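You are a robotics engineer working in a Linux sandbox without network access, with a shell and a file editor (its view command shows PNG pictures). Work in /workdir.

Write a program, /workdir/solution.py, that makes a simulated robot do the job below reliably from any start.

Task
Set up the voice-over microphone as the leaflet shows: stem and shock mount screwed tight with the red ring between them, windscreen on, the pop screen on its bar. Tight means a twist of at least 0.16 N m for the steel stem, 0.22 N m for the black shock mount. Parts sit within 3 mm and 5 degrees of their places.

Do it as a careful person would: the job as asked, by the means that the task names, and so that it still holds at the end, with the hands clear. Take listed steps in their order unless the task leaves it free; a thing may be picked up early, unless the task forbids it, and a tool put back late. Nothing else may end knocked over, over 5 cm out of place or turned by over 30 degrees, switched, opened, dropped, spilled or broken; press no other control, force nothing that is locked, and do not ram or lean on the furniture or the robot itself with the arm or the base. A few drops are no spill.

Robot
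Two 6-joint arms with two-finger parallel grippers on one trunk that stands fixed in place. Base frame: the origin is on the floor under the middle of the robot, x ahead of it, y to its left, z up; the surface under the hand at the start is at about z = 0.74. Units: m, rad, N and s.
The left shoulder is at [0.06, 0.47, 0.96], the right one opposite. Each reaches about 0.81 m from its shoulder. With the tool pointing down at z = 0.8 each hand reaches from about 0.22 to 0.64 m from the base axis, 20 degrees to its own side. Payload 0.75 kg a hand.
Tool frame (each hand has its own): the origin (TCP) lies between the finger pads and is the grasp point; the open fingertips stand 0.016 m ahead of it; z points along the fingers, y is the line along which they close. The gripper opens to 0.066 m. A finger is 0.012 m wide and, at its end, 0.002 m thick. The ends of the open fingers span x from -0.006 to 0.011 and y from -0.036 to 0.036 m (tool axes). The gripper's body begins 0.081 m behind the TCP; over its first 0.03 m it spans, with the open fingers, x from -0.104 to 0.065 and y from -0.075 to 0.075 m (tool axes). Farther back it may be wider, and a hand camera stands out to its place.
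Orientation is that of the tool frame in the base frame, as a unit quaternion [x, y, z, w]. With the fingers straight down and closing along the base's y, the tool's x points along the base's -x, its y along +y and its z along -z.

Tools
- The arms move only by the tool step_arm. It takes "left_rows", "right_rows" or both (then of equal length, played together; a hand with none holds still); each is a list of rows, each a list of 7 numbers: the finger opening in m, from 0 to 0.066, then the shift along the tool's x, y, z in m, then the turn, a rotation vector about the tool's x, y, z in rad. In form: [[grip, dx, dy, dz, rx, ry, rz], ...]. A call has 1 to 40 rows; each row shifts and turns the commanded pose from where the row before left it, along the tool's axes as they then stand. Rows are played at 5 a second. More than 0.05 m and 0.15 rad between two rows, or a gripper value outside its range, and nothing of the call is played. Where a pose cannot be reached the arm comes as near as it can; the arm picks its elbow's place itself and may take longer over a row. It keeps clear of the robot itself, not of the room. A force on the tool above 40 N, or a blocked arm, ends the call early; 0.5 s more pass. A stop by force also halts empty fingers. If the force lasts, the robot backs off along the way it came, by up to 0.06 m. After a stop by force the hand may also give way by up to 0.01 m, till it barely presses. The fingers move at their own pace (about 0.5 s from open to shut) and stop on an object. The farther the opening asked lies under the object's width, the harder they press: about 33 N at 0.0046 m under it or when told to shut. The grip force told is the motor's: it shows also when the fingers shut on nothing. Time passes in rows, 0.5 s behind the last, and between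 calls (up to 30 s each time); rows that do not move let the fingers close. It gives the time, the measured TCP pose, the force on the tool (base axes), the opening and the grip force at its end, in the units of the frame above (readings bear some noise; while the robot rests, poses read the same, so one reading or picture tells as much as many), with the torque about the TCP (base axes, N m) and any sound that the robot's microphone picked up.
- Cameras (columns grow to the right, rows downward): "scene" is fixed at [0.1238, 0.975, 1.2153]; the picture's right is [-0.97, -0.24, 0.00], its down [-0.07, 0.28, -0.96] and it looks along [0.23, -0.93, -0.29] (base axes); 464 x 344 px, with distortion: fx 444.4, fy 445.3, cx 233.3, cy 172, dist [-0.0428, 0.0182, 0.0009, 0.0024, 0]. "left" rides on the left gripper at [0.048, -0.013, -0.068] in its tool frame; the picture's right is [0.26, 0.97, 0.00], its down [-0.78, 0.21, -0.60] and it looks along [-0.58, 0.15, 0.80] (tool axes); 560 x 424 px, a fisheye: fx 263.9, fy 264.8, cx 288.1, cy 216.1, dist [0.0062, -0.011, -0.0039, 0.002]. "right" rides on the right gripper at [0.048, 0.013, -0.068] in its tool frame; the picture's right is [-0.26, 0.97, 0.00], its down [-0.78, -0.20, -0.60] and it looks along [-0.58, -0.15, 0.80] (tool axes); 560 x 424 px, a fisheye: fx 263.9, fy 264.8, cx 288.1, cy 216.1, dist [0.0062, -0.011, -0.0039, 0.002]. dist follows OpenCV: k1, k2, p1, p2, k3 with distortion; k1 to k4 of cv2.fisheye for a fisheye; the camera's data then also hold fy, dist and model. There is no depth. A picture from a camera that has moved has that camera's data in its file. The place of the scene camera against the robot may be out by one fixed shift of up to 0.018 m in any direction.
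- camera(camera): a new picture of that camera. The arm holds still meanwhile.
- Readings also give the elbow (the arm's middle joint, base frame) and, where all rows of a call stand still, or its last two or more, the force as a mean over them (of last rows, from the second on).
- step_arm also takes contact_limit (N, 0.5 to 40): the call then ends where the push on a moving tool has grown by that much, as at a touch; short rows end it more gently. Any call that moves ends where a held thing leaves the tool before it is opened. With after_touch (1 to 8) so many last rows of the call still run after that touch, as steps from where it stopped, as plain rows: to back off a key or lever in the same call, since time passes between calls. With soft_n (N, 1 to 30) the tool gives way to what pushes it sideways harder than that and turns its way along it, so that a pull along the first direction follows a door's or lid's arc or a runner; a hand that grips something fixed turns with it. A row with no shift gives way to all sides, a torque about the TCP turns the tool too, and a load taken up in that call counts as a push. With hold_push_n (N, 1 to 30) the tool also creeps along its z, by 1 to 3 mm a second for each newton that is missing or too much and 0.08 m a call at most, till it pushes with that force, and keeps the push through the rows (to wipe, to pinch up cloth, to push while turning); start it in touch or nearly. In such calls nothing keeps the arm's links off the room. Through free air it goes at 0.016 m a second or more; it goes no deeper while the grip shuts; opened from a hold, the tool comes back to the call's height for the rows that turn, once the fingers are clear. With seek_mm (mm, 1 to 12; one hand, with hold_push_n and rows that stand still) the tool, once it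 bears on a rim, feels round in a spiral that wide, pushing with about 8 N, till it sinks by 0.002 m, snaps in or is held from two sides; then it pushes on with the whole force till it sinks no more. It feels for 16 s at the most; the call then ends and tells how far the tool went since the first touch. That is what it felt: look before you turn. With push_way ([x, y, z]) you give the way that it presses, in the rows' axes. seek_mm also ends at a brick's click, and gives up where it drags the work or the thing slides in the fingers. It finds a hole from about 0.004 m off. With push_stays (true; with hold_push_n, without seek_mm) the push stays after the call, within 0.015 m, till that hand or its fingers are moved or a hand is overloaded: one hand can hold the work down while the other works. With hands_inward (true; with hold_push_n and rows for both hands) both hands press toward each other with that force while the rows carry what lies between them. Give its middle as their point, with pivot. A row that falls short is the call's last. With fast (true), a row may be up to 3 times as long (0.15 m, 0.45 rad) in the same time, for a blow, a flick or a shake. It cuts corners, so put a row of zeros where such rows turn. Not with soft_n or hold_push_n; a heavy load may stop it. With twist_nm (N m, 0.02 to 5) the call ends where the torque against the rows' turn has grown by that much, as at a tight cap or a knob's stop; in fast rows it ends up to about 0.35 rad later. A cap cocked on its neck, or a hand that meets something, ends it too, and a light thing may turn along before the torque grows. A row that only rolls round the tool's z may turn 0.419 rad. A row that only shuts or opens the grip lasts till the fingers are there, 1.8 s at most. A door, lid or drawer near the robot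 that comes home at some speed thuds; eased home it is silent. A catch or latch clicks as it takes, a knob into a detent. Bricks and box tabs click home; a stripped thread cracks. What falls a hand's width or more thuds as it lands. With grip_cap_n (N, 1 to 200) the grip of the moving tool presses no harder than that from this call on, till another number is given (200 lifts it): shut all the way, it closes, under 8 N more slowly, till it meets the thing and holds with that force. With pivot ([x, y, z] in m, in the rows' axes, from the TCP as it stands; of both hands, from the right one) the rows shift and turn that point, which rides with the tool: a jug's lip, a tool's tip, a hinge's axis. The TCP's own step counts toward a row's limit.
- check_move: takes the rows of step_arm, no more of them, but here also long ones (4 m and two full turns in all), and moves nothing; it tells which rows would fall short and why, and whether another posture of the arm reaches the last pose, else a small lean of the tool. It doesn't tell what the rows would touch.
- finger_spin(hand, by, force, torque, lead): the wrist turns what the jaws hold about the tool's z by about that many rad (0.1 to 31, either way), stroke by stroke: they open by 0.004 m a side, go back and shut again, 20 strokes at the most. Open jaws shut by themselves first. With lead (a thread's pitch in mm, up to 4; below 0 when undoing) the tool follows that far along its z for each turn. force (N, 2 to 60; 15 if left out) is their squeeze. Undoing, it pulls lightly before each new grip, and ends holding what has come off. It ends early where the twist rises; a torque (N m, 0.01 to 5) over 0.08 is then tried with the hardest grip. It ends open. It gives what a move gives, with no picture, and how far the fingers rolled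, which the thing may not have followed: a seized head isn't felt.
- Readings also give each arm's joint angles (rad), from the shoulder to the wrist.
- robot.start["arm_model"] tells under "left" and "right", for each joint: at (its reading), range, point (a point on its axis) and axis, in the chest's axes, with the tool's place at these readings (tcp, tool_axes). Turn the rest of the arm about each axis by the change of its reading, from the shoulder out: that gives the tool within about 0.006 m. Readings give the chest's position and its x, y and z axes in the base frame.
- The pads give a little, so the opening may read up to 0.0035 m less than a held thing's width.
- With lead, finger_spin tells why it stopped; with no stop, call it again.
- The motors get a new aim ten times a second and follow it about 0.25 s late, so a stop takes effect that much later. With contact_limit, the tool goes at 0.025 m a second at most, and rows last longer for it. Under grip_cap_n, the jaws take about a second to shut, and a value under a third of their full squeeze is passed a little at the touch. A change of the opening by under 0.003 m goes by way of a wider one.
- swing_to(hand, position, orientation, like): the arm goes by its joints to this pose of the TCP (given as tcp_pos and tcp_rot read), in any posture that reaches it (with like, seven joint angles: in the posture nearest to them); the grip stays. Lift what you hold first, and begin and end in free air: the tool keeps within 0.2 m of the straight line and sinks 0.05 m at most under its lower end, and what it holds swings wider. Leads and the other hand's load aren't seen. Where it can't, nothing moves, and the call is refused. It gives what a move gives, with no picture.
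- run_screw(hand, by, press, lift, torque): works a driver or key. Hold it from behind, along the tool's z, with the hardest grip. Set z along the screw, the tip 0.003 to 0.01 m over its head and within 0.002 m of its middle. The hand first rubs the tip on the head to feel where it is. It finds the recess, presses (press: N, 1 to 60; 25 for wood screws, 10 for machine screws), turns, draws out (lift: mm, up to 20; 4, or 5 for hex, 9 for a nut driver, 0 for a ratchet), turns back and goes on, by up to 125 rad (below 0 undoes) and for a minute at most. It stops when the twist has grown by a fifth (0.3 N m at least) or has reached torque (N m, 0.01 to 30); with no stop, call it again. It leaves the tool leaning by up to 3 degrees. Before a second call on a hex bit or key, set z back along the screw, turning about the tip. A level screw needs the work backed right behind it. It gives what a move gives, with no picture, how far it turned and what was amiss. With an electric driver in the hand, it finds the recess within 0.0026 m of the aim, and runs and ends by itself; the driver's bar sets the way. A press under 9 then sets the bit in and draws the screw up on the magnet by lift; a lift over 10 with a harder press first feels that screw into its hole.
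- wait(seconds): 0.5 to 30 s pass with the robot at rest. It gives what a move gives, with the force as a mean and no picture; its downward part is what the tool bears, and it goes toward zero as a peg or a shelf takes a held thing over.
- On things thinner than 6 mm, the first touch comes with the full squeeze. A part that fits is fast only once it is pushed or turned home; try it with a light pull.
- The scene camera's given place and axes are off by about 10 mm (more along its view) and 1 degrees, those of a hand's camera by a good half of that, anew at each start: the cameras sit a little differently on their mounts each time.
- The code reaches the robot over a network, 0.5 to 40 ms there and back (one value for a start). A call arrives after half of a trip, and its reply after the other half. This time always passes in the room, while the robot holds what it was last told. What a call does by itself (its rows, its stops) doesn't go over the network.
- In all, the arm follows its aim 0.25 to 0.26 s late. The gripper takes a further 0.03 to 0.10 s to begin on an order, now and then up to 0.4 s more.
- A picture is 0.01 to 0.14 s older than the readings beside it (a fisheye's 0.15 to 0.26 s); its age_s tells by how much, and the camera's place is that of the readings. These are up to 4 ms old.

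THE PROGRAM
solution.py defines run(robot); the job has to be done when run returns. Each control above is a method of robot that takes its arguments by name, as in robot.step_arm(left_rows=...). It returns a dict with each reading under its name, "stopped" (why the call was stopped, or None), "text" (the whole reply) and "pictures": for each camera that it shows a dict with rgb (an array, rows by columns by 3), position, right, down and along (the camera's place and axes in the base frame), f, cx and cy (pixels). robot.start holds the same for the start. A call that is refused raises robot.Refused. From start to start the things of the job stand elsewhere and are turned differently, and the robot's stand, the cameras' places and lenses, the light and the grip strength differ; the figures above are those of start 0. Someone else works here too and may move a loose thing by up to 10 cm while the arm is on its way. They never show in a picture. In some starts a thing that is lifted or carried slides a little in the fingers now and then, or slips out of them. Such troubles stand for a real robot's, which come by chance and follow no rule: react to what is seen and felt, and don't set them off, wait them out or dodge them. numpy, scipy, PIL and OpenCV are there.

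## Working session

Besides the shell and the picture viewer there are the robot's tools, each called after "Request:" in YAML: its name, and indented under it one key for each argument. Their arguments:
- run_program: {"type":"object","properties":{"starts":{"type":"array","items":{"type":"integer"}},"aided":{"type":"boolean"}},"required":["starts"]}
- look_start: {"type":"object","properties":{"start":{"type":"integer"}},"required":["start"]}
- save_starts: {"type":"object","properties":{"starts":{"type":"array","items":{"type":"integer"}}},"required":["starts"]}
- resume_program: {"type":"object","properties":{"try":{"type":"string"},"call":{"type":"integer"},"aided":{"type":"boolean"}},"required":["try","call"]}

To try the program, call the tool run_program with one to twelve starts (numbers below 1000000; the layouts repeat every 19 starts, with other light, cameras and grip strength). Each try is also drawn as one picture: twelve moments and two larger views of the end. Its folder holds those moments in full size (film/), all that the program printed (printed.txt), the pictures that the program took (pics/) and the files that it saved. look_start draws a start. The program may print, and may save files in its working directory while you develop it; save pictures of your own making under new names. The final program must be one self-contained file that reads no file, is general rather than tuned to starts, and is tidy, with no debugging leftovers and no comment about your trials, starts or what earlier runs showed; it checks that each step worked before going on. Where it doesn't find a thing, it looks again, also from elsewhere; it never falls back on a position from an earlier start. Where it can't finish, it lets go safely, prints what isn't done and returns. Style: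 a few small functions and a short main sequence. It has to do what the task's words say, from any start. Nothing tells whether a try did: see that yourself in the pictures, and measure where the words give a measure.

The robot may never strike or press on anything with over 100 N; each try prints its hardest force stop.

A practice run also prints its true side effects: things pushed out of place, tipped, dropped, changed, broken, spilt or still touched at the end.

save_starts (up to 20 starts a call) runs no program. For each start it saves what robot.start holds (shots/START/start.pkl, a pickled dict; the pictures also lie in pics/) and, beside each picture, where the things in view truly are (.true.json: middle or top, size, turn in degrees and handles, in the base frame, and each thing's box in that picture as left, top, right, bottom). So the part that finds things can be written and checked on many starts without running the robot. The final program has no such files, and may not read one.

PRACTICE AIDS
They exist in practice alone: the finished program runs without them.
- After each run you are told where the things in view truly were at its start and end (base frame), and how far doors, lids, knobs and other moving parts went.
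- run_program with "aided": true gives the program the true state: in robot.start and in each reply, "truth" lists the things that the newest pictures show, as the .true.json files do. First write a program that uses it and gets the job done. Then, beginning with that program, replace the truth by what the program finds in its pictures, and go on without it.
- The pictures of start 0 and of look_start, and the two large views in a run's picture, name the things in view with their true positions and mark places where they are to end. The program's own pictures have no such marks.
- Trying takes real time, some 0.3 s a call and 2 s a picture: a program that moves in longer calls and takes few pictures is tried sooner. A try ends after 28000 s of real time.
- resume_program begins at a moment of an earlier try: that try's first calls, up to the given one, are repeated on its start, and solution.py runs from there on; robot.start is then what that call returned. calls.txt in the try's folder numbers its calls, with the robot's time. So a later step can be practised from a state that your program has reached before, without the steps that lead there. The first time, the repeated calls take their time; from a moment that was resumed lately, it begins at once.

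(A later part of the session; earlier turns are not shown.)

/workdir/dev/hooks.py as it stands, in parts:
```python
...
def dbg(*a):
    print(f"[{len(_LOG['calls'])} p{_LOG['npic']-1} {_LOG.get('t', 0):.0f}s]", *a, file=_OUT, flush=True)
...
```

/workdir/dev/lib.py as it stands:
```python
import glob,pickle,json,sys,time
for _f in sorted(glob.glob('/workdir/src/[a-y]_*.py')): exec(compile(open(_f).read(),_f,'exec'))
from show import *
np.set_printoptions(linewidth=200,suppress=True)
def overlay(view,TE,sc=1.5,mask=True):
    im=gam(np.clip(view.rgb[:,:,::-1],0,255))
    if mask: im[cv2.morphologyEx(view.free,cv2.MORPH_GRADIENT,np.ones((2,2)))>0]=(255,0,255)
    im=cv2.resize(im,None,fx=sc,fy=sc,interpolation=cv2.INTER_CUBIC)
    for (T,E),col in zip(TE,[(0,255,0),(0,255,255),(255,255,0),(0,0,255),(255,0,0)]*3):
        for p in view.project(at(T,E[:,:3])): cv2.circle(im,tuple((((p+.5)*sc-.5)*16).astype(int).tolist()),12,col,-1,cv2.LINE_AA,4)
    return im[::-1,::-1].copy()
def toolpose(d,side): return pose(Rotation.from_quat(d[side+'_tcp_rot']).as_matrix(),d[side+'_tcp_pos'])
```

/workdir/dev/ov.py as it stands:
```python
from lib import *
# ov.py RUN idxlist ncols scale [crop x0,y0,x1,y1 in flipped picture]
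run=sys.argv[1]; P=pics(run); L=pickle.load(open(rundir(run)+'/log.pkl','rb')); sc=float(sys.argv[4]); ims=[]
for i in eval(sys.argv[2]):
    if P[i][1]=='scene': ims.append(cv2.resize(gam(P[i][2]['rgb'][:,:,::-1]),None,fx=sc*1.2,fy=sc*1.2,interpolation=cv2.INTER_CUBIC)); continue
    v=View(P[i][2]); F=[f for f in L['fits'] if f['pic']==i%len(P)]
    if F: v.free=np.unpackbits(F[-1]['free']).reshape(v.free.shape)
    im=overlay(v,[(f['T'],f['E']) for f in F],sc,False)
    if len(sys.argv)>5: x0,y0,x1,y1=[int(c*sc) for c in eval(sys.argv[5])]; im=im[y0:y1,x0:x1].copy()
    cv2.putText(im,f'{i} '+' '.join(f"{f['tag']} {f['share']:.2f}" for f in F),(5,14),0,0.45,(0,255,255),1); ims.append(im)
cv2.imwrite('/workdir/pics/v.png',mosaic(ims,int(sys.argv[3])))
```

```bash
cd /workdir && cat > dev/d.sh <<'E'
#!/bin/bash
# d.sh RUNDIRGLOB pattern : compact dbg lines
grep -v "  fit" /workdir/runs/$1/dbg.txt | grep -E "${2:-.}" | sed -E "s/  */ /g; s/ 0\. 0\. 0\. \]/]/; s/, /,/g; s/\[ /[/g" | cut -c1-${3:-230}
E
chmod +x dev/d.sh; dev/d.sh 011_start3 '\] \[\(' 700; dev/d.sh 011_start3 'plan|strokes|<<|microphone|windscreen|bar|pop'
```

```text
[146 p28 179s] [(0.12,123.0,0.2),(0.07,118.0,0.5),(0.07,113.0,0.4),(0.09,108.0,0.3),(0.09,103.0,0.1),(0.06,98.0,0.3),(0.07,93.0,0.3),(0.04,88.0,0.4),(-0.02,83.0,0.3),(0.07,78.0,0.2),(0.03,73.0,0.1),(0.02,68.0,0.3),(-0.01,63.0,0.1),(-0.01,58.0,0.1),(0.04,54.0,0.2),(0.02,49.0,0.2),(0.02,44.0,-0.0),(0.04,39.0,0.6),(0.06,34.0,0.2),(0.0,29.0,-0.1),(0.05,24.0,-0.1),(0.04,19.0,0.3),(0.03,14.0,0.2),(0.04,9.0,0.1)]
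[146 p28 179s] [([0.0,0.0],-90.0,0,[0.0,30.0])] [([30.0,0.0],9.0,0,[21.0,102.0])]
[176 p29 204s] [(0.11,4.0,0.5),(0.07,-1.0,0.4),(0.1,-7.0,0.2),(0.05,-11.0,0.6),(0.05,-16.0,0.4),(0.06,-21.0,0.3),(0.08,-26.0,0.4),(0.07,-31.0,0.6),(0.03,-37.0,0.2),(-0.02,-42.0,0.2),(0.02,-47.0,0.3),(-0.02,-52.0,0.3),(0.01,-57.0,0.3),(0.0,-62.0,0.4),(0.01,-66.0,0.4),(0.0,-71.0,0.4),(0.04,-76.0,0.5),(0.0,-82.0,-0.0),(0.0,-87.0,0.5),(0.06,-92.0,0.3),(0.02,-96.0,0.7),(0.05,-102.0,0.2),(0.06,-107.0,0.3),(0.06,-112.0,0.4)]
[176 p29 204s] [([0.0,0.0],-90.0,0,[0.0,30.0])] [([30.0,0.0],-112.0,0,[21.0,102.0])]
[206 p30 229s] [(0.07,-117.0,0.2),(0.1,-122.0,0.1),(0.05,-127.0,0.5),(0.08,-132.0,0.5),(0.1,-137.0,0.6),(0.09,-142.0,0.7),(0.09,-147.0,0.4),(0.05,-152.0,0.5),(0.04,-157.0,0.6),(0.07,-162.0,0.4),(-0.02,-167.0,0.3),(-0.03,-172.0,0.4),(0.02,-177.0,0.6),(0.0,178.0,0.4),(0.03,173.0,0.5),(-0.03,168.0,0.5),(0.0,163.0,0.6),(0.06,158.0,0.6),(0.04,153.0,0.5),(0.03,148.0,0.3),(0.05,143.0,0.6),(0.03,139.0,0.8),(0.04,133.0,0.2),(0.05,128.0,0.5)]
[206 p30 229s] [([0.0,0.0],-90.0,0,[0.0,30.0])] [([30.0,0.0],128.0,0,[20.0,101.0])]
[231 p31 250s] [(0.07,123.0,0.1),(0.07,119.0,0.6),(0.09,114.0,0.6),(0.11,109.0,0.5),(0.11,104.0,0.3),(0.14,99.0,0.5),(0.1,95.0,0.8),(0.26,92.0,1.5),(0.26,88.0,1.7),(0.25,85.0,1.7),(0.25,82.0,1.9),(0.25,79.0,1.8),(0.23,79.0,1.2),(0.18,79.0,1.4),(0.28,79.0,1.9),(0.24,78.0,1.9),(0.2,78.0,1.2),(0.2,78.0,1.1),(0.29,78.0,1.8)]
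[231 p31 250s] [([0.0,0.0],-90.0,0,[0.0,30.0])] [([30.0,0.0],78.0,0,[20.0,101.0])]
[393 p62 464s] [(0.12,132.0,0.5),(0.14,127.0,0.3),(0.12,122.0,0.3),(0.13,116.0,0.1),(0.13,112.0,0.3),(0.09,107.0,0.2),(0.09,102.0,0.3),(0.11,97.0,0.5),(0.04,92.0,0.1),(0.04,87.0,0.1),(0.01,82.0,0.1),(-0.01,77.0,0.1),(0.0,72.0,0.3),(0.01,67.0,0.2),(0.04,61.0,-0.3),(0.05,56.0,-0.2),(0.07,51.0,-0.2),(0.09,46.0,-0.2),(0.07,42.0,0.2),(0.08,36.0,-0.4),(0.1,32.0,-0.2),(0.09,26.0,-0.3),(0.1,22.0,-0.3),(0.09,17.0,-0.1)]
[393 p62 464s] [([0.0,0.0],-90.0,0,[0.0,30.0])] [([30.0,-1.0],77.0,0,[20.0,101.0])]
[423 p63 490s] [(0.11,12.0,0.6),(0.11,7.0,0.4),(0.11,1.0,0.3),(0.17,-3.0,0.6),(0.13,-8.0,0.5),(0.14,-13.0,0.4),(0.13,-18.0,0.4),(0.1,-24.0,0.3),(0.1,-29.0,0.2),(0.08,-34.0,0.1),(0.08,-39.0,0.0),(0.0,-44.0,0.1),(0.04,-48.0,0.2),(0.03,-54.0,0.1),(0.03,-59.0,-0.1),(0.04,-64.0,0.1),(0.04,-69.0,0.0),(0.1,-74.0,-0.1),(0.06,-79.0,-0.2),(0.08,-84.0,0.0),(0.09,-89.0,-0.5),(0.11,-94.0,-0.4),(0.1,-99.0,-0.0),(0.09,-104.0,-0.4)]
[423 p63 490s] [([0.0,0.0],-91.0,0,[0.0,30.0])] [([30.0,-1.0],77.0,0,[20.0,101.0])]
[453 p64 515s] [(0.08,-110.0,0.6),(0.14,-115.0,0.6),(0.14,-120.0,0.4),(0.13,-125.0,0.3),(0.12,-130.0,0.2),(0.09,-135.0,0.1),(0.1,-140.0,0.5),(0.09,-145.0,0.3),(0.1,-150.0,0.1),(0.09,-155.0,0.1),(0.12,-160.0,-0.1),(0.17,-165.0,0.1),(0.29,-169.0,0.6),(0.32,-174.0,0.8),(0.43,-178.0,1.3),(0.27,-178.0,0.9),(0.23,-178.0,0.9),(0.49,-179.0,1.7),(0.67,178.0,2.4),(0.81,174.0,3.1),(0.93,171.0,4.3),(0.84,168.0,3.9),(0.84,168.0,3.6),(0.3,167.0,1.0)]
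[453 p64 515s] [([0.0,0.0],-91.0,0,[0.0,30.0])] [([30.0,-1.0],74.0,0,[20.0,101.0])]
[462 p65 525s] [(0.36,167.0,1.6),(0.38,167.0,2.1),(0.69,167.0,2.8)]
[462 p65 525s] [([0.0,0.0],-91.0,0,[0.0,30.0])] [([30.0,-1.0],74.0,0,[20.0,101.0])]
[33 p9 36s] plan stem 0.75 right [20,60,45]
[66 p19 74s] strokes 1.68 right 9 10.000000000000028 [29.68 1.18 85.37 -137.65 105.62 12.04]
[236 p32 254s] plan ring 1.17 right [30,60,45]
[272 p42 296s] plan shock mount 1.4 left [30,-75,-60]
[305 p52 336s] strokes 1.68 right 9 20.0 [30.16 -0.58 142.42 -131.89 101.2 23.26]
[467 p66 529s] plan microphone 1.13 right [20,45,45]
[475 p68 543s] microphone at [60.31 -114.51 0.] F [-5.7,-4.4,2.4] [-0.17,0.21,0.06] w 0.0518 0.1 [([60.0,-115.0],-90.0,0,[0.0,130.0])] 
[478 p69 546s] microphone shut [60.91 -114.26 0.62 0.28 0.25 0.01] F [-4.8,-3.9,2.8] [-0.07,-0.16,-0.02] w 0.0313 22.9 [([61.0,-115.0],-90.0,1,[0.0,130.0])] ('hold',[25.8,0.5,68.6,61.5,-148.5,-10.3])
[481 p70 549s] microphone lifted [60.36 -115.33 38.11 0.11 -0.1 -0.08] F [0.3,0.9,-7.4] [0.08,-0.28,-0.05] w 0.0313 23.0 [([60.0,-116.0],-90.0,1,[38.0,168.0])] ('hold',[25.2,0.5,68.7,61.8,-149.2,-10.0])
[484 p71 553s] microphone over [25.95 0.92 159.24 -0.09 0.55 0.39] F [-9.0,-10.8,-5.6] [0.27,-0.11,-0.01] w 0.0313 23.3 [([27.0,0.0],-89.0,1,[158.0,289.0])] ('hold',[25.3,0.5,68.7,61.7,-149.1,-10.1])
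[487 p72 555s] microphone near [30.2 -2.63 137.04 0.19 -0.03 0.11] F [-2.8,-2.9,0.4] [-0.11,0.22,0.02] w 0.0313 22.7 [([31.0,-3.0],-90.0,1,[135.0,266.0])] ('hold',[25.2,0.7,67.9,62.0,-149.5,-9.6])
[494 p73 565s] microphone near [29.26 -0.19 136.16 0.19 -0.23 0.06] F [3.2,3.1,0.5] [-0.21,0.24,-0.02] w 0.0313 23.0 [([30.0,0.0],-90.0,1,[133.0,264.0])] ('hold',[24.9,0.5,67.4,62.1,-150.0,-9.4])
[497 p74 568s] microphone down [30.08 0.26 126.04 0.06 -0.14 0.23] F [-1.0,-0.6,2.1] [-0.15,0.14,-0.01] w 0.0313 22.6 [([31.0,0.0],-90.0,1,[123.0,254.0])] ('hold',[24.9,0.5,67.3,62.1,-150.0,-9.4])
[498 p74 569s] microphone slid [31.2 1.08 114.65 0.19 -0.18 -0.12] F [2.0,3.4,11.1] [-0.31,0.29,0.03] w 0.0313 23.2 [([32.0,1.0],-90.0,2,[112.0,243.0])] ('hold',[24.9,0.5,67.3,62.1,-150.0,-9.4])
[501 p75 572s] microphone pushed [30.88 0.73 114.78 -0.24 0.07 -0.07] F [2.4,2.0,8.3] [-0.26,0.28,0.03] w 0.0313 23.1 [([32.0,1.0],-90.0,2,[112.0,243.0])] ('hold',[25.1,0.4,67.2,61.9,-149.5,-9.8])
[506 p76 576s] microphone released [30.61 0.09 115.73 0.72 -1.18 -0.06] F [6.1,6.4,-2.0] [0.12,-0.08,-0.02] w 0.0522 0.1 [([30.0,-1.0],-90.0,0,[112.0,242.0])] 
[506 p76 576s] plan windscreen 1.58 right [30,75,45]
[514 p78 593s] windscreen at [49.91 -195.19 0.] F [-5.1,-1.7,3.8] [0.02,0.17,0.18] w 0.0659 0.0 [([50.0,-195.0],-90.0,0,[0.0,58.0])] 
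[517 p79 596s] windscreen shut [51.11 -195.1 2.29 1.52 -0.54 0.07] F [-5.0,-2.5,2.6] [0.04,0.18,0.17] w 0.0489 22.6 [([52.0,-195.0],-90.0,2,[0.0,61.0])] ('hold',[16.6,0.5,32.4,94.8,-123.6,-24.2])
[520 p80 598s] windscreen lifted [50.27 -193.18 41.73 2.3 -0.29 0.33] F [0.7,0.7,-5.8] [-0.02,-0.19,-0.13] w 0.0489 22.9 [([51.0,-193.0],-90.0,2,[40.0,100.0])] ('hold',[16.4,0.5,32.7,95.1,-123.7,-23.0])
[523 p81 605s] windscreen over [26.51 -0.82 268.64 0.71 0.24 -30.43] F [6.5,6.7,1.1] [-0.06,0.07,0.01] w 0.0489 22.9 [([28.0,-1.0],-121.0,2,[266.0,327.0])] ('hold',[16.4,0.5,32.9,95.0,-123.4,-22.7])
[527 p82 609s] windscreen near [28.69 0.19 244.28 -0.87 0.88 -30.3 ] F [10.7,11.6,3.8] [-0.15,0.25,0.04] w 0.0489 22.7 [([30.0,0.0],-121.0,3,[242.0,303.0])] ('hold',[16.6,0.5,32.9,94.6,-122.7,-23.0])
[530 p83 612s] windscreen near [30.16 -0.18 245.41 -0.53 0.65 -30.18] F [11.3,12.1,2.2] [-0.17,0.18,0.04] w 0.0489 22.9 [([31.0,0.0],-121.0,2,[243.0,303.0])] ('hold',[16.7,0.6,33.1,94.3,-122.1,-23.2])
[533 p84 614s] windscreen down [29.75 -0.2 231.81 0.16 0.25 -29.88] F [11.7,11.2,1.8] [-0.14,0.2,0.03] w 0.0489 23.4 [([31.0,0.0],-120.0,1,[231.0,290.0])] ('hold',[16.7,0.6,33.2,94.4,-122.2,-22.9])
[534 p84 617s] windscreen slid [34.64 4.44 206.81 2.06 -0.92 -29.58] F [3.5,2.3,18.1] [-0.32,0.18,0.04] w 0.049 23.0 [([35.0,4.0],-121.0,3,[205.0,266.0])] ('hold',[16.7,0.6,33.2,94.4,-122.2,-22.9])
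[537 p85 620s] windscreen pushed [32.9 2.64 207.39 -1.23 0.88 -29.79] F [-1.9,-2.4,8.2] [0.14,-0.18,0.02] w 0.049 23.3 [([34.0,3.0],-121.0,2,[205.0,266.0])] ('hold',[17.8,0.5,32.2,92.6,-119.8,-25.4])
[542 p86 624s] windscreen released [30.48 0.25 206.79 0.02 0.01 -29.79] F [2.3,2.4,-5.0] [0.2,-0.21,-0.01] w 0.066 0.1 [([31.0,0.0],-121.0,0,[206.0,264.0])] 
[542 p86 624s] plan bar 2.22 right [40,0,0]
[551 p88 642s] bar at [-70.82 -109.98 0.] F [-2.5,-4.1,2.9] [-0.17,-0.05,-0.23] w 0.0322 0.1 [([-70.0,-110.0],-90.0,0,[0.0,150.0])] 
[554 p89 644s] bar shut [-69.64 -109.45 -1.13 -0.45 -0.21 -0.49] F [-1.0,0.0,2.3] [-0.2,0.06,-0.16] w 0.0113 23.0 [([-69.0,-109.0],-90.0,0,[0.0,150.0])] ('hold',[59.5,-1.1,74.6,0.1,-139.9,-1.1])
[557 p90 648s] bar lifted [-70.57 -108.6 37.74 -0.09 -0.02 -1.09] F [2.2,1.8,-7.0] [0.23,0.01,0.22] w 0.0113 23.2 [([-70.0,-108.0],-90.0,0,[39.0,189.0])] ('hold',[59.8,-1.0,74.4,0.3,-139.8,-1.1])
[560 p91 651s] bar over [-48.06 -1.58 47.38 -0.47 0.72 -0.06] F [-4.3,-10.1,0.0] [0.21,-0.12,0.2] w 0.0113 22.9 [([-44.0,-1.0],-89.0,1,[48.0,198.0])] ('hold',[61.9,-0.4,73.1,0.6,-139.2,-0.9])
[563 p92 653s] bar near [-44.96 0.01 33.2 0.09 1.53 -0.11] F [-1.1,0.0,1.2] [-0.2,0.11,-0.23] w 0.0113 22.7 [([-39.0,-1.0],-89.0,0,[34.0,184.0])] ('hold',[63.7,-0.3,71.1,0.7,-137.8,-0.8])
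[568 p93 660s] bar near [-39.27 -0.33 33.64 0.32 -1.06 -0.13] F [0.5,-0.2,3.3] [-0.13,0.06,-0.16] w 0.0113 22.9 [([-38.0,-1.0],-89.0,2,[34.0,184.0])] ('hold',[62.0,-0.3,72.6,0.8,-138.7,-0.8])
[571 p94 662s] bar down [-40.53 2.27 27.83 -0.01 0.61 0.24] F [-3.3,-7.1,7.7] [-0.35,0.14,-0.18] w 0.0113 22.7 [([-37.0,2.0],-89.0,1,[28.0,178.0])] ('hold',[62.8,-1.1,71.2,0.5,-137.4,-1.4])
[572 p94 679s] << step_arm the right tool went since the first touch: [-0.0019,0.001,-0.0032]
[574 p95 680s] bar seek [-38.6 3.67 24.44 0.01 -2.37 4.59] F [1.2,2.3,10.6] [-0.34,0.04,-0.23] w 0.0113 22.9 [([-39.0,3.0],-85.0,3,[28.0,178.0])] ('hold',[60.4,-1.8,73.5,0.2,-140.2,-2.0])
[575 p95 682s] bar slid [-33.29 5.73 19.47 1.04 -2.11 4.05] F [-1.7,-5.9,16.3] [-0.11,-0.13,0.26] w 0.0113 23.6 [([-33.0,4.0],-85.0,2,[28.0,178.0])] ('hold',[60.4,-1.8,73.5,0.2,-140.2,-2.0])
[578 p96 685s] bar pushed [-38.65 5.88 19.41 2.32 0.56 3.15] F [1.5,0.5,7.3] [0.15,-0.18,0.22] w 0.0113 23.7 [([-36.0,2.0],-86.0,2,[28.0,178.0])] ('hold',[61.6,0.0,72.4,0.9,-138.4,-0.5])
[583 p97 689s] bar released [-39.15 4.72 27.39 0.51 -0.94 3.13] F [5.6,9.5,-5.1] [0.2,-0.03,0.2] w 0.0323 0.2 [([-37.0,5.0],-84.0,0,[28.0,178.0])] 
[583 p97 689s] plan pop screen 3.88 right [50,90,90]
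[595 p99 718s] pop screen at [-60.74 -184.61 0.] F [-3.7,-1.6,5.0] [0.2,0.08,0.19] w 0.0363 0.0 [([-60.0,-185.0],-90.0,0,[0.0,114.0])] 
[598 p100 721s] pop screen shut [-60.47 -185.47 0.48 -0.69 0.08 0.55] F [-0.8,0.1,2.6] [0.12,0.0,-0.03] w 0.0158 22.9 [([-61.0,-185.0],-88.0,1,[0.0,115.0])] ('hold',[14.0,-0.4,22.7,100.8,-95.9,-45.5])
[601 p101 724s] pop screen lifted [-68.84 -187.73 37.73 -1.88 -0.05 4.74] F [4.0,2.1,-7.1] [-0.15,-0.13,-0.17] w 0.0158 23.3 [([-70.0,-186.0],-84.0,1,[37.0,152.0])] ('hold',[13.9,-0.3,22.5,100.5,-96.2,-45.6])
[604 p102 728s] pop screen over [-57.65 5.48 201.9 0.08 -0.42 4.19] F [-6.5,-6.3,0.0] [-0.08,0.07,0.27] w 0.0157 22.4 [([-59.0,5.0],-85.0,2,[200.0,316.0])] ('hold',[14.0,-0.3,22.3,100.2,-96.5,-45.6])
[612 p103 741s] pop screen near [-48.15 -0.64 182.64 0.11 1.14 1.32] F [-0.3,-0.9,3.4] [-0.06,0.1,0.24] w 0.0157 22.8 [([-48.0,-1.0],-88.0,1,[181.0,297.0])] ('hold',[13.9,-0.3,22.3,100.1,-96.8,-45.4])
[620 p104 753s] pop screen near [-46.09 -1.4 182.2 0.02 0.81 1.18] F [0.2,-0.3,3.8] [-0.05,0.15,0.22] w 0.0157 22.8 [([-46.0,-1.0],-88.0,1,[180.0,296.0])] ('hold',[14.0,-0.3,22.1,99.9,-97.1,-45.4])
[623 p105 755s] pop screen down [-47.82 0.49 171.45 0.19 0.73 1.15] F [0.6,-0.9,5.0] [0.04,0.11,0.19] w 0.0157 23.0 [([-47.0,1.0],-88.0,1,[169.0,285.0])] ('hold',[14.0,-0.3,22.0,99.9,-97.2,-45.4])
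[624 p105 757s] pop screen slid [-47.86 -1.23 153.85 -0.22 1.02 1.16] F [1.1,-0.4,3.1] [-0.05,0.16,0.26] w 0.0157 23.0 [([-47.0,-1.0],-88.0,1,[152.0,267.0])] ('hold',[14.0,-0.3,22.0,99.9,-97.2,-45.4])
[627 p106 760s] pop screen pushed [-48.98 -2.25 127.51 -0.23 0.93 1.5 ] F [0.9,-0.4,3.6] [0.0,0.1,0.25] w 0.0157 22.7 [([-48.0,-2.0],-88.0,1,[126.0,241.0])] ('hold',[13.9,-0.2,22.2,99.8,-97.5,-45.3])
[632 p107 764s] pop screen released [-50.7 -1.89 129.38 -0.39 -0.61 1.5 ] F [7.1,6.4,-6.3] [-0.03,-0.13,-0.23] w 0.0354 0.1 [([-128.0,1.0],152.0,102,[-14.0,97.0])] 
```

View /workdir/runs/011_start3/film.png

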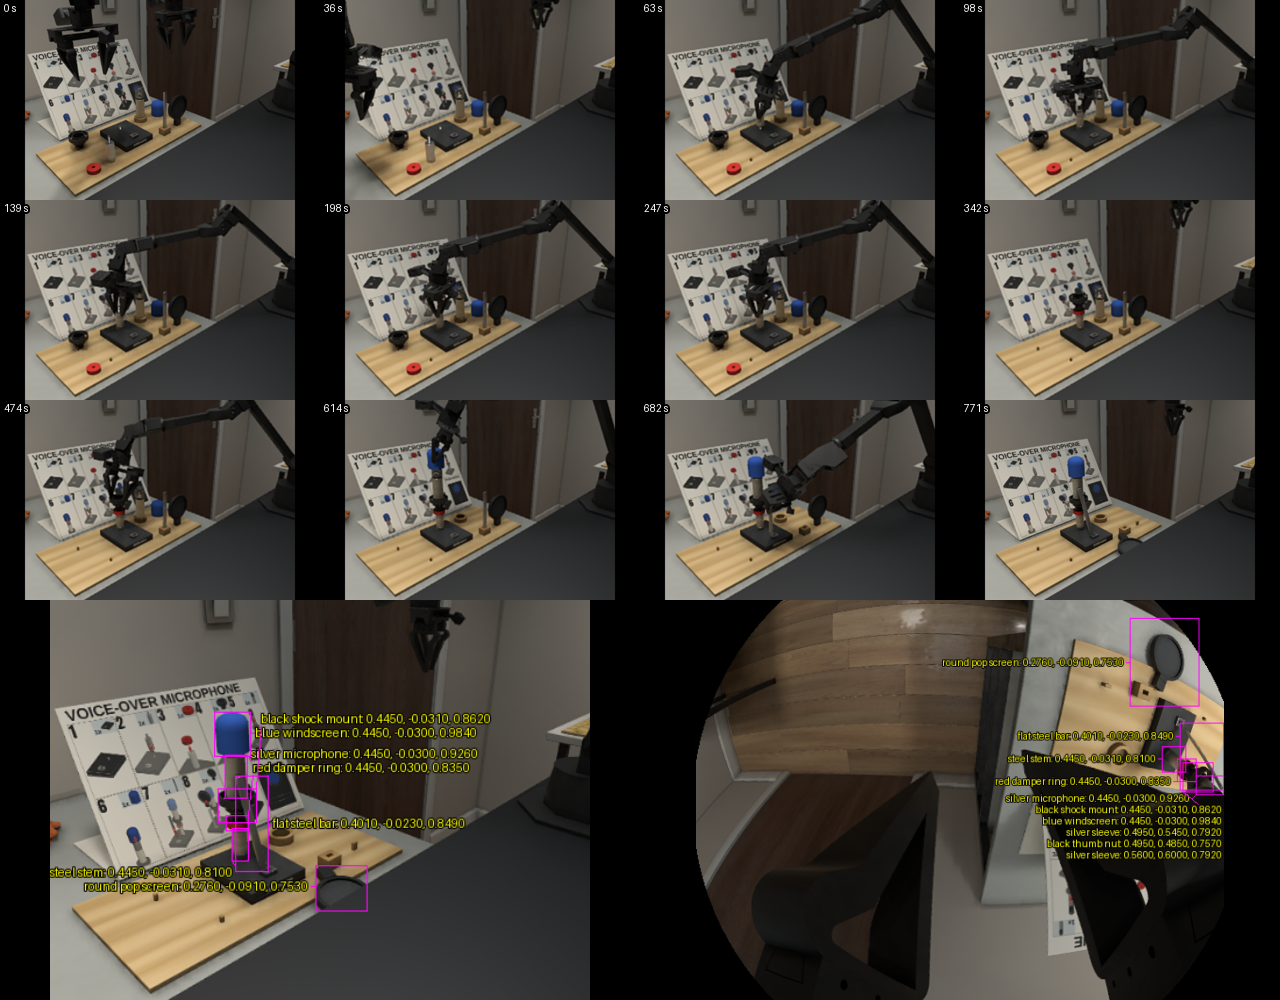

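```bash
cd /workdir && dev/d.sh 011_start3 'home' | tail -32 | cut -c1-80 | paste - - ; dev/d.sh 011_start4 '\] \[\(' 500 | sed -n '9,14p';  dev/d.sh 011_start4 'plan|strokes|<<|(stem|ring|mount) [^t]' 200| head -36
```

```text
[510 p77 586s] home [4.9 2.6 2.9] [4. -8. 1. -5. 5. 11.]	[511 p77 589s] home [2.3 1.3 1.9] [4. -9. 5. -7. 2. 15.]
[512 p77 592s] home [1.1 -0.2 1.3] [6. -8. 8. -5. -1. 13.]	[524 p81 606s] home [1.8 -3.5 5.1] [4. 8. -13. -2. 13. 10.]
[525 p81 608s] home [-1.2 0.2 -2.8] [3. 5. -13. -0. 10. 6.]	[528 p82 611s] home [0.4 -0.4 -1.6] [4. 4. -13. -0. 10. 4.]
[546 p87 633s] home [2.9 2.3 4. ] [4. 10. -5. 1. 5. 3.]	[547 p87 636s] home [1.9 0.5 2.5] [6. 12. -1. -5. 4. 11.]
[548 p87 639s] home [0.8 1.2 0.9] [7. 11. 2. -6. 4. 15.]	[549 p87 642s] home [1.1 0.4 -0.6] [7. 9. 6. -9. 2. 19.]
[561 p91 652s] home [-0.2 0.2 0.3] [6. 5. 1. -9. 3. 11.]	[564 p92 655s] home [-1.1 1.3 0.8] [4. 6. -0. -7. 4. 9.]
[565 p92 657s] home [1.1 -1.5 -0.9] [4. 4. 1. -6. 1. 8.]	[566 p92 659s] home [0.2 -0.5 1.1] [5. 7. -3. -4. 4. 8.]
[588 p98 703s] home [4.7 -3.8 2.6] [21. 3. 40. 40. -26. -40.]	[589 p98 706s] home [-3.7 -3.7 -1.4] [24. 5. 40. 40. -25. -40.]
[590 p98 709s] home [-3.9 -3.5 -2.4] [27. 4. 40. 40. -28. -40.]	[591 p98 712s] home [-4.7 -3.2 -2.2] [28. 3. 40. 40. -30. -40.]
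[592 p98 714s] home [-5.1 -3. -1.9] [29. 4. 40. 40. -30. -40.]	[593 p98 717s] home [-5.5 -3.3 -3.2] [30. 3. 40. 40. -31. -40.]
[605 p102 730s] home [-11.2 -0.4 -2.1] [17. 3. 25. 25. -40. 7.]	[606 p102 732s] home [-7.9 0.1 -0.7] [16. 2. 27. 28. -40. 10.]
[607 p102 734s] home [-8. -0.1 -0.4] [15. 2. 26. 27. -40. 13.]	[608 p102 736s] home [-7.4 -0.8 -0. ] [15. 3. 25. 27. -40. 14.]
[609 p102 738s] home [-7.3 -0.9 0.1] [15. 4. 24. 27. -40. 15.]	[610 p102 740s] home [-6.3 -0.3 -0.3] [15. 3. 24. 25. -40. 15.]
[613 p103 743s] home [-7.3 0.5 -0.4] [14. 4. 23. 23. -40. 20.]	[614 p103 745s] home [-5.3 -1.3 -0.1] [15. 4. 22. 23. -40. 17.]
[615 p103 746s] home [-7.3 0.7 -0.3] [13. 4. 22. 23. -40. 16.]	[616 p103 748s] home [-4.2 -1.3 -0.2] [13. 5. 21. 25. -40. 13.]
[617 p103 750s] home [-6.8 -0.3 0. ] [13. 6. 20. 24. -40. 16.]	[618 p103 752s] home [-4. -1.2 -0.5] [15. 5. 20. 23. -40. 17.]
[254 p36 284s] [(0.14,-127.0,0.3),(0.11,-132.0,0.0),(0.14,-137.0,0.3),(0.12,-142.0,0.3),(0.12,-147.0,0.2),(0.06,-152.0,0.1),(0.04,-156.0,0.4),(0.03,-161.0,0.4),(0.01,-166.0,0.7),(0.08,-171.0,0.4),(0.06,-176.0,0.6),(0.12,179.0,0.4),(0.09,174.0,0.6),(0.13,169.0,0.1),(0.16,164.0,0.6)]
[254 p36 284s] [([1.0,0.0],-90.0,0,[0.0,30.0])] [([31.0,1.0],164.0,0,[20.0,101.0])]
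[275 p37 303s] [(0.11,159.0,0.3),(0.13,154.0,0.1),(0.18,149.0,0.2),(0.22,144.0,0.1),(0.19,140.0,0.4),(0.26,137.0,0.8),(0.27,135.0,1.0),(0.28,132.0,0.8),(0.27,129.0,0.9),(0.29,126.0,1.3),(0.35,123.0,0.6),(0.22,123.0,0.8),(0.37,123.0,1.1),(0.45,123.0,1.4),(0.37,123.0,1.0)]
[275 p37 303s] [([1.0,0.0],-90.0,0,[0.0,30.0])] [([31.0,1.0],123.0,0,[20.0,101.0])]
[33 p9 39s] plan stem 1.55 left [30,-75,-45]
[40 p11 50s] stem at [-70.04 110.9 0.] F [-4.8,3.2,3.5] [0.05,0.2,-0.12] w 0.0447 0.1 [([-70.0,110.0],-90.0,0,[0.0,81.0])] 
[43 p12 52s] stem shut [-69.27 110.3 -0.03 -0.3 -0.06 -0.13] F [-4.3,4.9,4.7] [0.11,0.28,-0.15] w 0.0239 33.3 [([-69.0,109.0],-90.0,0,[0.0,81.0])] ('hold',[22.8,-0.1,40.1,-93.6,-122.6,24.7])
[46 p13 55s] stem lifted [-70.55 110.22 37.41 -0.91 -0.39 -0.22] F [1.1,-0.4,-9.5] [-0.11,-0.2,0.13] w 0.0239 33.4 [([-71.0,109.0],-90.0,1,[37.0,118.0])] ('hold',[22.4,0.0,39.8,-94.2,-123.5,24.1])
[49 p14 60s] stem over [26.7 2.64 46.62 1.41 1. 29.49] F [-6.6,5.8,-0.2] [0.12,0.25,-0.02] w 0.024 33.0 [([28.0,2.0],-57.0,2,[46.0,128.0])] ('hold',[23.5,-0.1,41.7,-93.6,-122.7,24.6])
[52 p15 62s] stem near [28.69 0.69 33.21 0.38 0.31 29.62] F [0.2,0.3,1.3] [0.21,0.22,0.0] w 0.024 32.7 [([29.0,0.0],-57.0,1,[33.0,114.0])] ('hold',[23.6,-0.1,41.6,-93.6,-122.6,24.7])
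[60 p16 74s] stem near [29.9 0.65 33.95 0.19 -0.13 29.54] F [0.6,0.3,0.7] [0.14,0.23,0.02] w 0.024 33.1 [([30.0,0.0],-57.0,1,[34.0,115.0])] ('hold',[23.5,-0.1,41.6,-93.6,-122.6,24.6])
[63 p17 76s] stem down [30.21 -0.25 24.25 0.36 0.55 29.63] F [1.0,-1.9,5.8] [0.32,0.35,-0.04] w 0.024 32.9 [([30.0,0.0],-57.0,0,[24.0,105.0])] ('hold',[23.4,-0.1,41.8,-93.2,-122.0,25.0])
[66 p18 80s] stem pushed [30.18 -0.2 24.28 0.46 0.53 29.64] F [1.2,-1.4,7.2] [0.31,0.32,-0.04] w 0.024 33.4 [([30.0,0.0],-57.0,0,[24.0,105.0])] ('hold',[23.5,-0.1,41.7,-93.1,-121.9,25.2])
[71 p19 85s] stem released [30.07 -0.07 23.76 0.41 0.31 29.64] F [11.8,-11.5,-3.9] [-0.19,-0.19,0.0] w 0.045 0.0 [([30.0,0.0],-57.0,0,[24.0,105.0])] 
[71 p19 85s] strokes 2.77 left 6 40.0 [25.87 0. 84.59 0. 140. 0. ]
[280 p38 308s] plan ring 2.02 left [30,-75,-45]
[287 p40 320s] ring at [-70.4 190.25 0.] F [-5.2,2.9,4.1] [-0.03,0.2,-0.19] w 0.0578 0.0 [([-70.0,190.0],-90.0,0,[0.0,12.0])] 
[290 p41 323s] ring shut [-70.27 189.27 0.27 -0.25 -0.03 0.04] F [-5.9,1.7,4.4] [0.07,-0.13,-0.02] w 0.0344 33.0 [([-70.0,189.0],-94.0,0,[1.0,13.0])] ('hold',[10.7,-0.1,19.1,-94.5,-122.1,25.0])
[293 p42 326s] ring lifted [-70.39 188.92 39.99 -0.49 0.17 -0.66] F [-0.7,-0.6,-7.0] [-0.02,-0.21,0.16] w 0.0344 32.9 [([-70.0,189.0],-95.0,0,[40.0,52.0])] ('hold',[10.5,-0.2,19.2,-94.8,-122.3,24.5])
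[296 p43 331s] ring over [31.32 2.78 125.52 0.5 -0.04 30.79] F [-13.4,12.3,-0.3] [-0.22,-0.17,0.01] w 0.0344 32.6 [([32.0,4.0],-64.0,1,[125.0,138.0])] ('hold',[10.6,-0.2,19.3,-94.5,-122.0,24.8])
[299 p44 334s] ring near [30.46 1.86 101.97 0.25 0.09 30.69] F [1.7,-0.7,2.7] [0.13,0.25,0.0] w 0.0344 32.7 [([31.0,3.0],-64.0,0,[102.0,114.0])] ('hold',[10.6,-0.1,19.3,-94.6,-122.1,24.8])
[303 p45 339s] ring near [30.2 0.51 104.42 -0.11 -0.04 30.5 ] F [-0.2,0.2,2.7] [0.17,0.18,0.02] w 0.0344 32.6 [([31.0,1.0],-64.0,0,[105.0,117.0])] ('hold',[10.6,-0.1,19.4,-94.6,-122.1,24.8])
[306 p46 341s] ring down [30.74 0.1 92.73 -0.37 -0.21 30.58] F [2.2,-0.2,2.5] [0.12,0.21,0.01] w 0.0344 32.6 [([31.0,1.0],-64.0,0,[93.0,105.0])] ('hold',[10.6,-0.1,19.3,-94.6,-122.2,24.8])
[307 p46 343s] ring slid [31.61 -0.51 79.7 -0.52 -0.41 30.57] F [1.5,-1.4,8.2] [0.26,0.32,0.01] w 0.0344 32.3 [([32.0,0.0],-64.0,0,[80.0,92.0])] ('hold',[10.6,-0.1,19.3,-94.6,-122.2,24.8])
[310 p47 346s] ring pushed [31.36 -0.76 79.7 -0.02 -0.11 30.59] F [0.9,-0.8,8.8] [0.18,0.3,-0.06] w 0.0344 32.6 [([32.0,0.0],-64.0,0,[80.0,92.0])] ('hold',[10.7,-0.1,19.2,-94.2,-121.7,25.3])
[315 p48 351s] ring released [31.27 -0.91 79.51 -0.12 -0.36 30.59] F [12.9,-12.3,-2.9] [-0.16,-0.2,0.02] w 0.0582 0.1 [([32.0,0.0],-64.0,0,[80.0,92.0])] 
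[315 p48 351s] plan shock mount 1.9 left [40,-75,-45]
[323 p50 366s] shock mount at [44.5 149.9 0.] F [-6.1,3.4,4.0] [0.03,0.21,-0.23] w 0.066 0.0 [([45.0,150.0],-90.0,0,[0.0,42.0])] 
[326 p51 369s] shock mount shut [45. 149.94 0.2 0.28 0.02 -0.09] F [-8.5,3.4,3.2] [0.02,-0.09,0.16] w 0.0571 33.1 [([46.0,149.0],-90.0,0,[0.0,42.0])] ('hold',[29.8,-0.1,39.3,-88.3,-114.8,32.0])
[329 p52 372s] shock mount lifted [46.26 150.34 41.05 0.44 -0.14 -0.12] F [4.0,-1.7,-6.6] [-0.07,-0.18,0.18] w 0.0571 33.3 [([47.0,150.0],-90.0,0,[41.0,83.0])] ('hold',[29.8,-0.1,39.2,-88.4,-114.8,32.
[332 p53 378s] shock mount over [30.39 0.91 124.6 0.5 -0.28 30.27] F [-9.0,8.8,0.2] [0.19,0.19,-0.04] w 0.0571 33.0 [([32.0,1.0],-59.0,0,[124.0,167.0])] ('hold',[29.9,-0.1,39.3,-88.3,-114.7,32.1])
[335 p54 380s] shock mount near [29.94 1.45 104.18 0.17 0.11 30.39] F [0.8,-0.9,3.3] [0.24,0.17,0.01] w 0.0571 33.1 [([32.0,1.0],-59.0,1,[103.0,146.0])] ('hold',[29.6,-0.1,39.5,-88.4,-115.0,31.9])
[338 p55 383s] shock mount near [29.49 0.99 104.62 0.07 0.3 30.31] F [-0.8,0.3,2.5] [0.19,0.15,-0.02] w 0.0571 33.1 [([32.0,1.0],-59.0,1,[104.0,147.0])] ('hold',[29.6,-0.0,39.5,-88.4,-115.0,32.0])
[341 p56 385s] shock mount down [29.27 0.42 98.18 3.38 1.98 30.14] F [-0.1,0.0,7.5] [0.25,0.2,-0.01] w 0.0571 32.7 [([32.0,-1.0],-60.0,4,[95.0,143.0])] ('hold',[31.4,-0.0,37.3,-86.0,-111.7,34.8])
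[342 p56 402s] << step_arm the left tool went since the first touch: [-0.0016,0.0041,-0.0015]
[344 p57 403s] shock mount seek [29.26 0.58 96.58 -0.63 -0.31 29.53] F [8.6,-9.5,4.9] [0.08,0.03,0.02] w 0.0571 33.0 [([32.0,2.0],-60.0,1,[96.0,139.0])] ('hold',[31.0,-0.0,37.3,-86.3,-112.2,34.3])
[347 p58 407s] shock mount pushed [29.5 0.21 96.17 -0.27 -0.32 29.04] F [8.7,-9.7,11.3] [0.38,0.14,-0.02] w 0.0571 33.0 [([32.0,2.0],-61.0,0,[96.0,138.0])] ('hold',[31.2,-0.0,37.0,-86.0,-111.7,34.7])
[349 p58 410s] << step_arm left hand out of reach,approached as far as the arm can: row 1 (row 1: the arm can't take that pose from this posture; short by 0.0 m and 0.052 rad)
[352 p59 412s] shock mount released [29.82 0.14 96.06 0.04 -0.26 29.04] F [7.7,-6.5,-6.4] [-0.07,-0.18,0.2] w 0.066 0.1 [([32.0,2.0],-64.0,0,[96.0,138.0])] 
[352 p59 412s] strokes 2.9 left 5 40.0 [26.01 1.07 141.59 18.3 139. -6.66]
```

```bash
cd /workdir && dev/d.sh 011_start4 '<<|mount t|miss' 200| sed -n '20,44p'; dev/d.sh 011_start4 '\] \[\(' 400 | tail -8; python3 - <<'E'
import pickle
L=pickle.load(open('/workdir/runs/011_start3/log.pkl','rb'))
for i in (582,583,584,587,592,601,610):
    c=L['calls'][i]; print(i,c[0],len(c[1].get('right_rows',[])),c[2].get('right_joint angles'),c[2].get('time_s'))
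L=pickle.load(open('/workdir/runs/011_start4/log.pkl','rb'))
for i in (338,341,344,347,348,349,352):
    c=L['calls'][i]; print(i,c[0],c[1].get('left_rows',[])[:1],c[2].get('left_joint angles'),c[2].get('time_s'))
E
```

```text
[353 p59 414s] << step_arm left hand out of reach,approached as far as the arm can: row 1 (row 1: the arm can't take that pose from this posture; short by 0.014 m and 0.087 rad)
[356 p60 418s] miss [-21.5 12.6 -17.6]
[360 p61 422s] << step_arm stopped in row 7 (left hand): the held thing left the tool; the commanded pose is now the measured one
[360 p61 422s] shock mount turned [29.89 0.2 96.35] F [1.1,-0.7,-0.9] [0.15,-0.06,0.07] w 0.0 23.0 [([32.0,1.0],-75.0,0,[96.0,138.0])] 
[363 p61 427s] miss [-11.9 -19.4 3. ]
[367 p62 432s] shock mount turned [30. 0.07 95.58] F [-12.2,9.2,1.0] [-0.02,-0.19,0.09] w 0.0001 26.2 [([-4.0,-24.0],-51.0,180,[20.0,62.0])] 
[370 p62 437s] miss [-6.9 -12.3 1.8]
[374 p63 442s] shock mount turned [29.91 0.17 95.15] F [-12.5,9.3,-0.1] [-0.02,-0.17,0.09] w 0.0003 25.7 [([-4.0,-24.0],-51.0,180,[20.0,62.0])] 
[377 p63 447s] miss [-4.4 -6.6 1.4]
[381 p64 452s] shock mount turned [29.97 0.14 95.79] F [-14.2,8.7,0.5] [-0.06,-0.22,0.15] w 0.0 26.1 [([-4.0,-24.0],-51.0,180,[20.0,62.0])] 
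[384 p64 457s] miss [-2.7 -4.8 0.4]
[388 p65 462s] shock mount turned [29.92 -0.3 96.83] F [-12.7,7.4,0.1] [0.03,-0.2,0.06] w 0.0 22.1 [([-4.0,-24.0],-51.0,180,[20.0,62.0])] 
[391 p65 467s] miss [-1.6 -2.2 0.5]
[395 p66 472s] shock mount turned [29.86 0.1 97.35] F [-12.6,8.4,0.2] [-0.02,-0.2,0.07] w 0.0 25.8 [([-4.0,-24.0],-51.0,180,[20.0,62.0])] 
[398 p66 477s] miss [-1. -0.4 0.4]
[402 p67 481s] shock mount turned [30.09 -0.11 98.49] F [-13.2,8.2,0.2] [-0.01,-0.22,0.09] w 0.0 25.7 [([-4.0,-24.0],-51.0,180,[20.0,62.0])] 
[405 p67 486s] miss [-0.3 -1.3 -0. ]
[409 p68 491s] shock mount turned [30.12 -0.09 99.33] F [-12.7,8.9,0.8] [-0.04,-0.17,0.09] w 0.0 25.3 [([-4.0,-24.0],-51.0,180,[20.0,62.0])] 
[412 p68 496s] miss [1.2 1.2 0.9]
[416 p69 501s] shock mount turned [30.03 0.16 100.76] F [-10.7,7.5,0.2] [0.03,-0.19,0.08] w 0.0001 25.6 [([-4.0,-24.0],-51.0,180,[20.0,62.0])] 
[419 p69 506s] miss [-0.5 -1.2 -0.1]
[423 p70 511s] shock mount turned [29.86 0.04 100.27] F [-12.2,8.6,0.7] [-0.03,-0.22,0.08] w 0.0 25.7 [([-4.0,-24.0],-51.0,180,[20.0,62.0])] 
[426 p70 516s] miss [-1.4 -0.9 -0.6]
[430 p71 520s] shock mount turned [29.94 0.24 99.68] F [-13.2,9.5,-0.3] [-0.01,-0.18,0.08] w 0.0 25.6 [([-4.0,-24.0],-51.0,180,[20.0,62.0])] 
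[433 p71 525s] miss [0.5 0.7 1.4]
[212 p34 247s] [(0.14,24.0,0.2),(0.14,19.0,0.2),(0.13,14.0,0.1),(0.14,9.0,0.2),(0.12,4.0,0.3),(0.07,-1.0,0.3),(0.08,-6.0,-0.0),(0.06,-11.0,0.4),(0.03,-16.0,0.5),(0.06,-21.0,0.5),(0.11,-26.0,-0.0),(0.13,-31.0,-0.3),(0.16,-36.0,-0.1),(0.17,-41.0,0.1),(0.14,-46.0,0.4)]
[212 p34 247s] [([1.0,0.0],-90.0,0,[0.0,30.0])] [([31.0,0.0],-46.0,0,[21.0,102.0])]
[233 p35 266s] [(0.15,-52.0,0.4),(0.08,-57.0,0.3),(0.14,-62.0,0.3),(0.08,-67.0,0.0),(0.09,-72.0,0.3),(0.1,-77.0,0.5),(0.08,-82.0,0.8),(0.01,-87.0,0.3),(0.04,-92.0,0.4),(0.04,-97.0,0.4),(0.06,-102.0,0.4),(0.12,-107.0,0.3),(0.15,-111.0,0.6),(0.15,-117.0,0.4),(0.12,-122.0,0.3)]
[233 p35 266s] [([1.0,0.0],-90.0,0,[0.0,30.0])] [([31.0,1.0],-122.0,0,[20.0,101.0])]
[254 p36 284s] [(0.14,-127.0,0.3),(0.11,-132.0,0.0),(0.14,-137.0,0.3),(0.12,-142.0,0.3),(0.12,-147.0,0.2),(0.06,-152.0,0.1),(0.04,-156.0,0.4),(0.03,-161.0,0.4),(0.01,-166.0,0.7),(0.08,-171.0,0.4),(0.06,-176.0,0.6),(0.12,179.0,0.4),(0.09,174.0,0.6),(0.13,169.0,0.1),(0.16,164.0,0.6)]
[254 p36 284s] [([1.0,0.0],-90.0,0,[0.0,30.0])] [([31.0,1.0],164.0,0,[20.0,101.0])]
[275 p37 303s] [(0.11,159.0,0.3),(0.13,154.0,0.1),(0.18,149.0,0.2),(0.22,144.0,0.1),(0.19,140.0,0.4),(0.26,137.0,0.8),(0.27,135.0,1.0),(0.28,132.0,0.8),(0.27,129.0,0.9),(0.29,126.0,1.3),(0.35,123.0,0.6),(0.22,123.0,0.8),(0.37,123.0,1.1),(0.45,123.0,1.4),(0.37,123.0,1.0)]
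[275 p37 303s] [([1.0,0.0],-90.0,0,[0.0,30.0])] [([31.0,1.0],123.0,0,[20.0,101.0])]
582 camera 0 None None
583 step_arm 40 [0.204, 0.154, 0.0, 2.154, 1.162, 1.044, -2.154] 698.0
584 step_arm 3 [0.204, 0.339, 0.0, 2.197, 1.307, 0.949, -2.407] 699.1
587 step_arm 12 [0.267, 0.538, 0.0, 2.196, 1.541, 0.853, -2.651] 703.1
592 step_arm 12 [0.281, 0.541, 0.0, 2.213, 1.536, 0.843, -2.676] 717.4
601 step_arm 16 [0.705, 0.318, 0.0, 1.656, 1.044, 0.862, -1.567] 727.5
610 wait 0 [0.686, 0.344, 0.0, 1.684, 1.086, 0.826, -1.583] 740.7
338 step_arm [[0, 0.0035017442872519178, -0.0007371452233767006, 0.004099630887665406, 0.0019343754943672161, 0.0016106736956905535, 0.0012510521876244408]] [0.735, 0.761, 0.0, 1.103, 0.049, 0.586, -0.084] 384.4
341 step_arm [[0, 0.0, 0.0, 0.0, 0.0, 0.0, 0.0]] [0.728, 0.721, 0.0, 1.22, 0.101, 0.443, -0.148] 402.3
344 step_arm [[0, 0.0, 0.0, 0.0, 0.0, 0.0, 0.0]] [0.728, 0.723, 0.0, 1.223, 0.105, 0.436, -0.161] 405.8
347 step_arm [[0, -0.00022476294870066305, 0.0012818885565263338, -0.0034627486413360553, 0.007164811866745506, -0.08337280872911895, 0.01601084089072017]] [0.723, 0.7, 0.0, 1.307, 0.209, 0.305, -0.276] 407.7
348 step_arm [[0.066, 0.0, 0.0, 0.0, 0.0, 0.0, 0.0]] [0.723, 0.698, 0.0, 1.311, 0.23, 0.298, -0.297] 409.7
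349 step_arm [[0.066, -0.014284229670370241, 0.0023807282854241274, -0.02155056546546097, 0.0035418866986806326, -0.10502077121621524, 0.0070386368687173064]] [0.691, 0.562, 0.0, 1.559, 0.878, 0.138, -0.969] 411.5
352 step_arm [[0.066, -0.001597534137423695, 0.008873928504835593, -0.016061757666458232, 0.005774740683833304, -0.10991906647725502, 0.010813669127872285]] [0.689, 0.548, 0.0, 1.585, 1.077, 0.12, -1.171] 414.1
```

```bash
cd /workdir
cd dev && python3 ov.py 11_3 "[67,73,82,93,99,103]" 3 1.15
```

```text
(no output)
```

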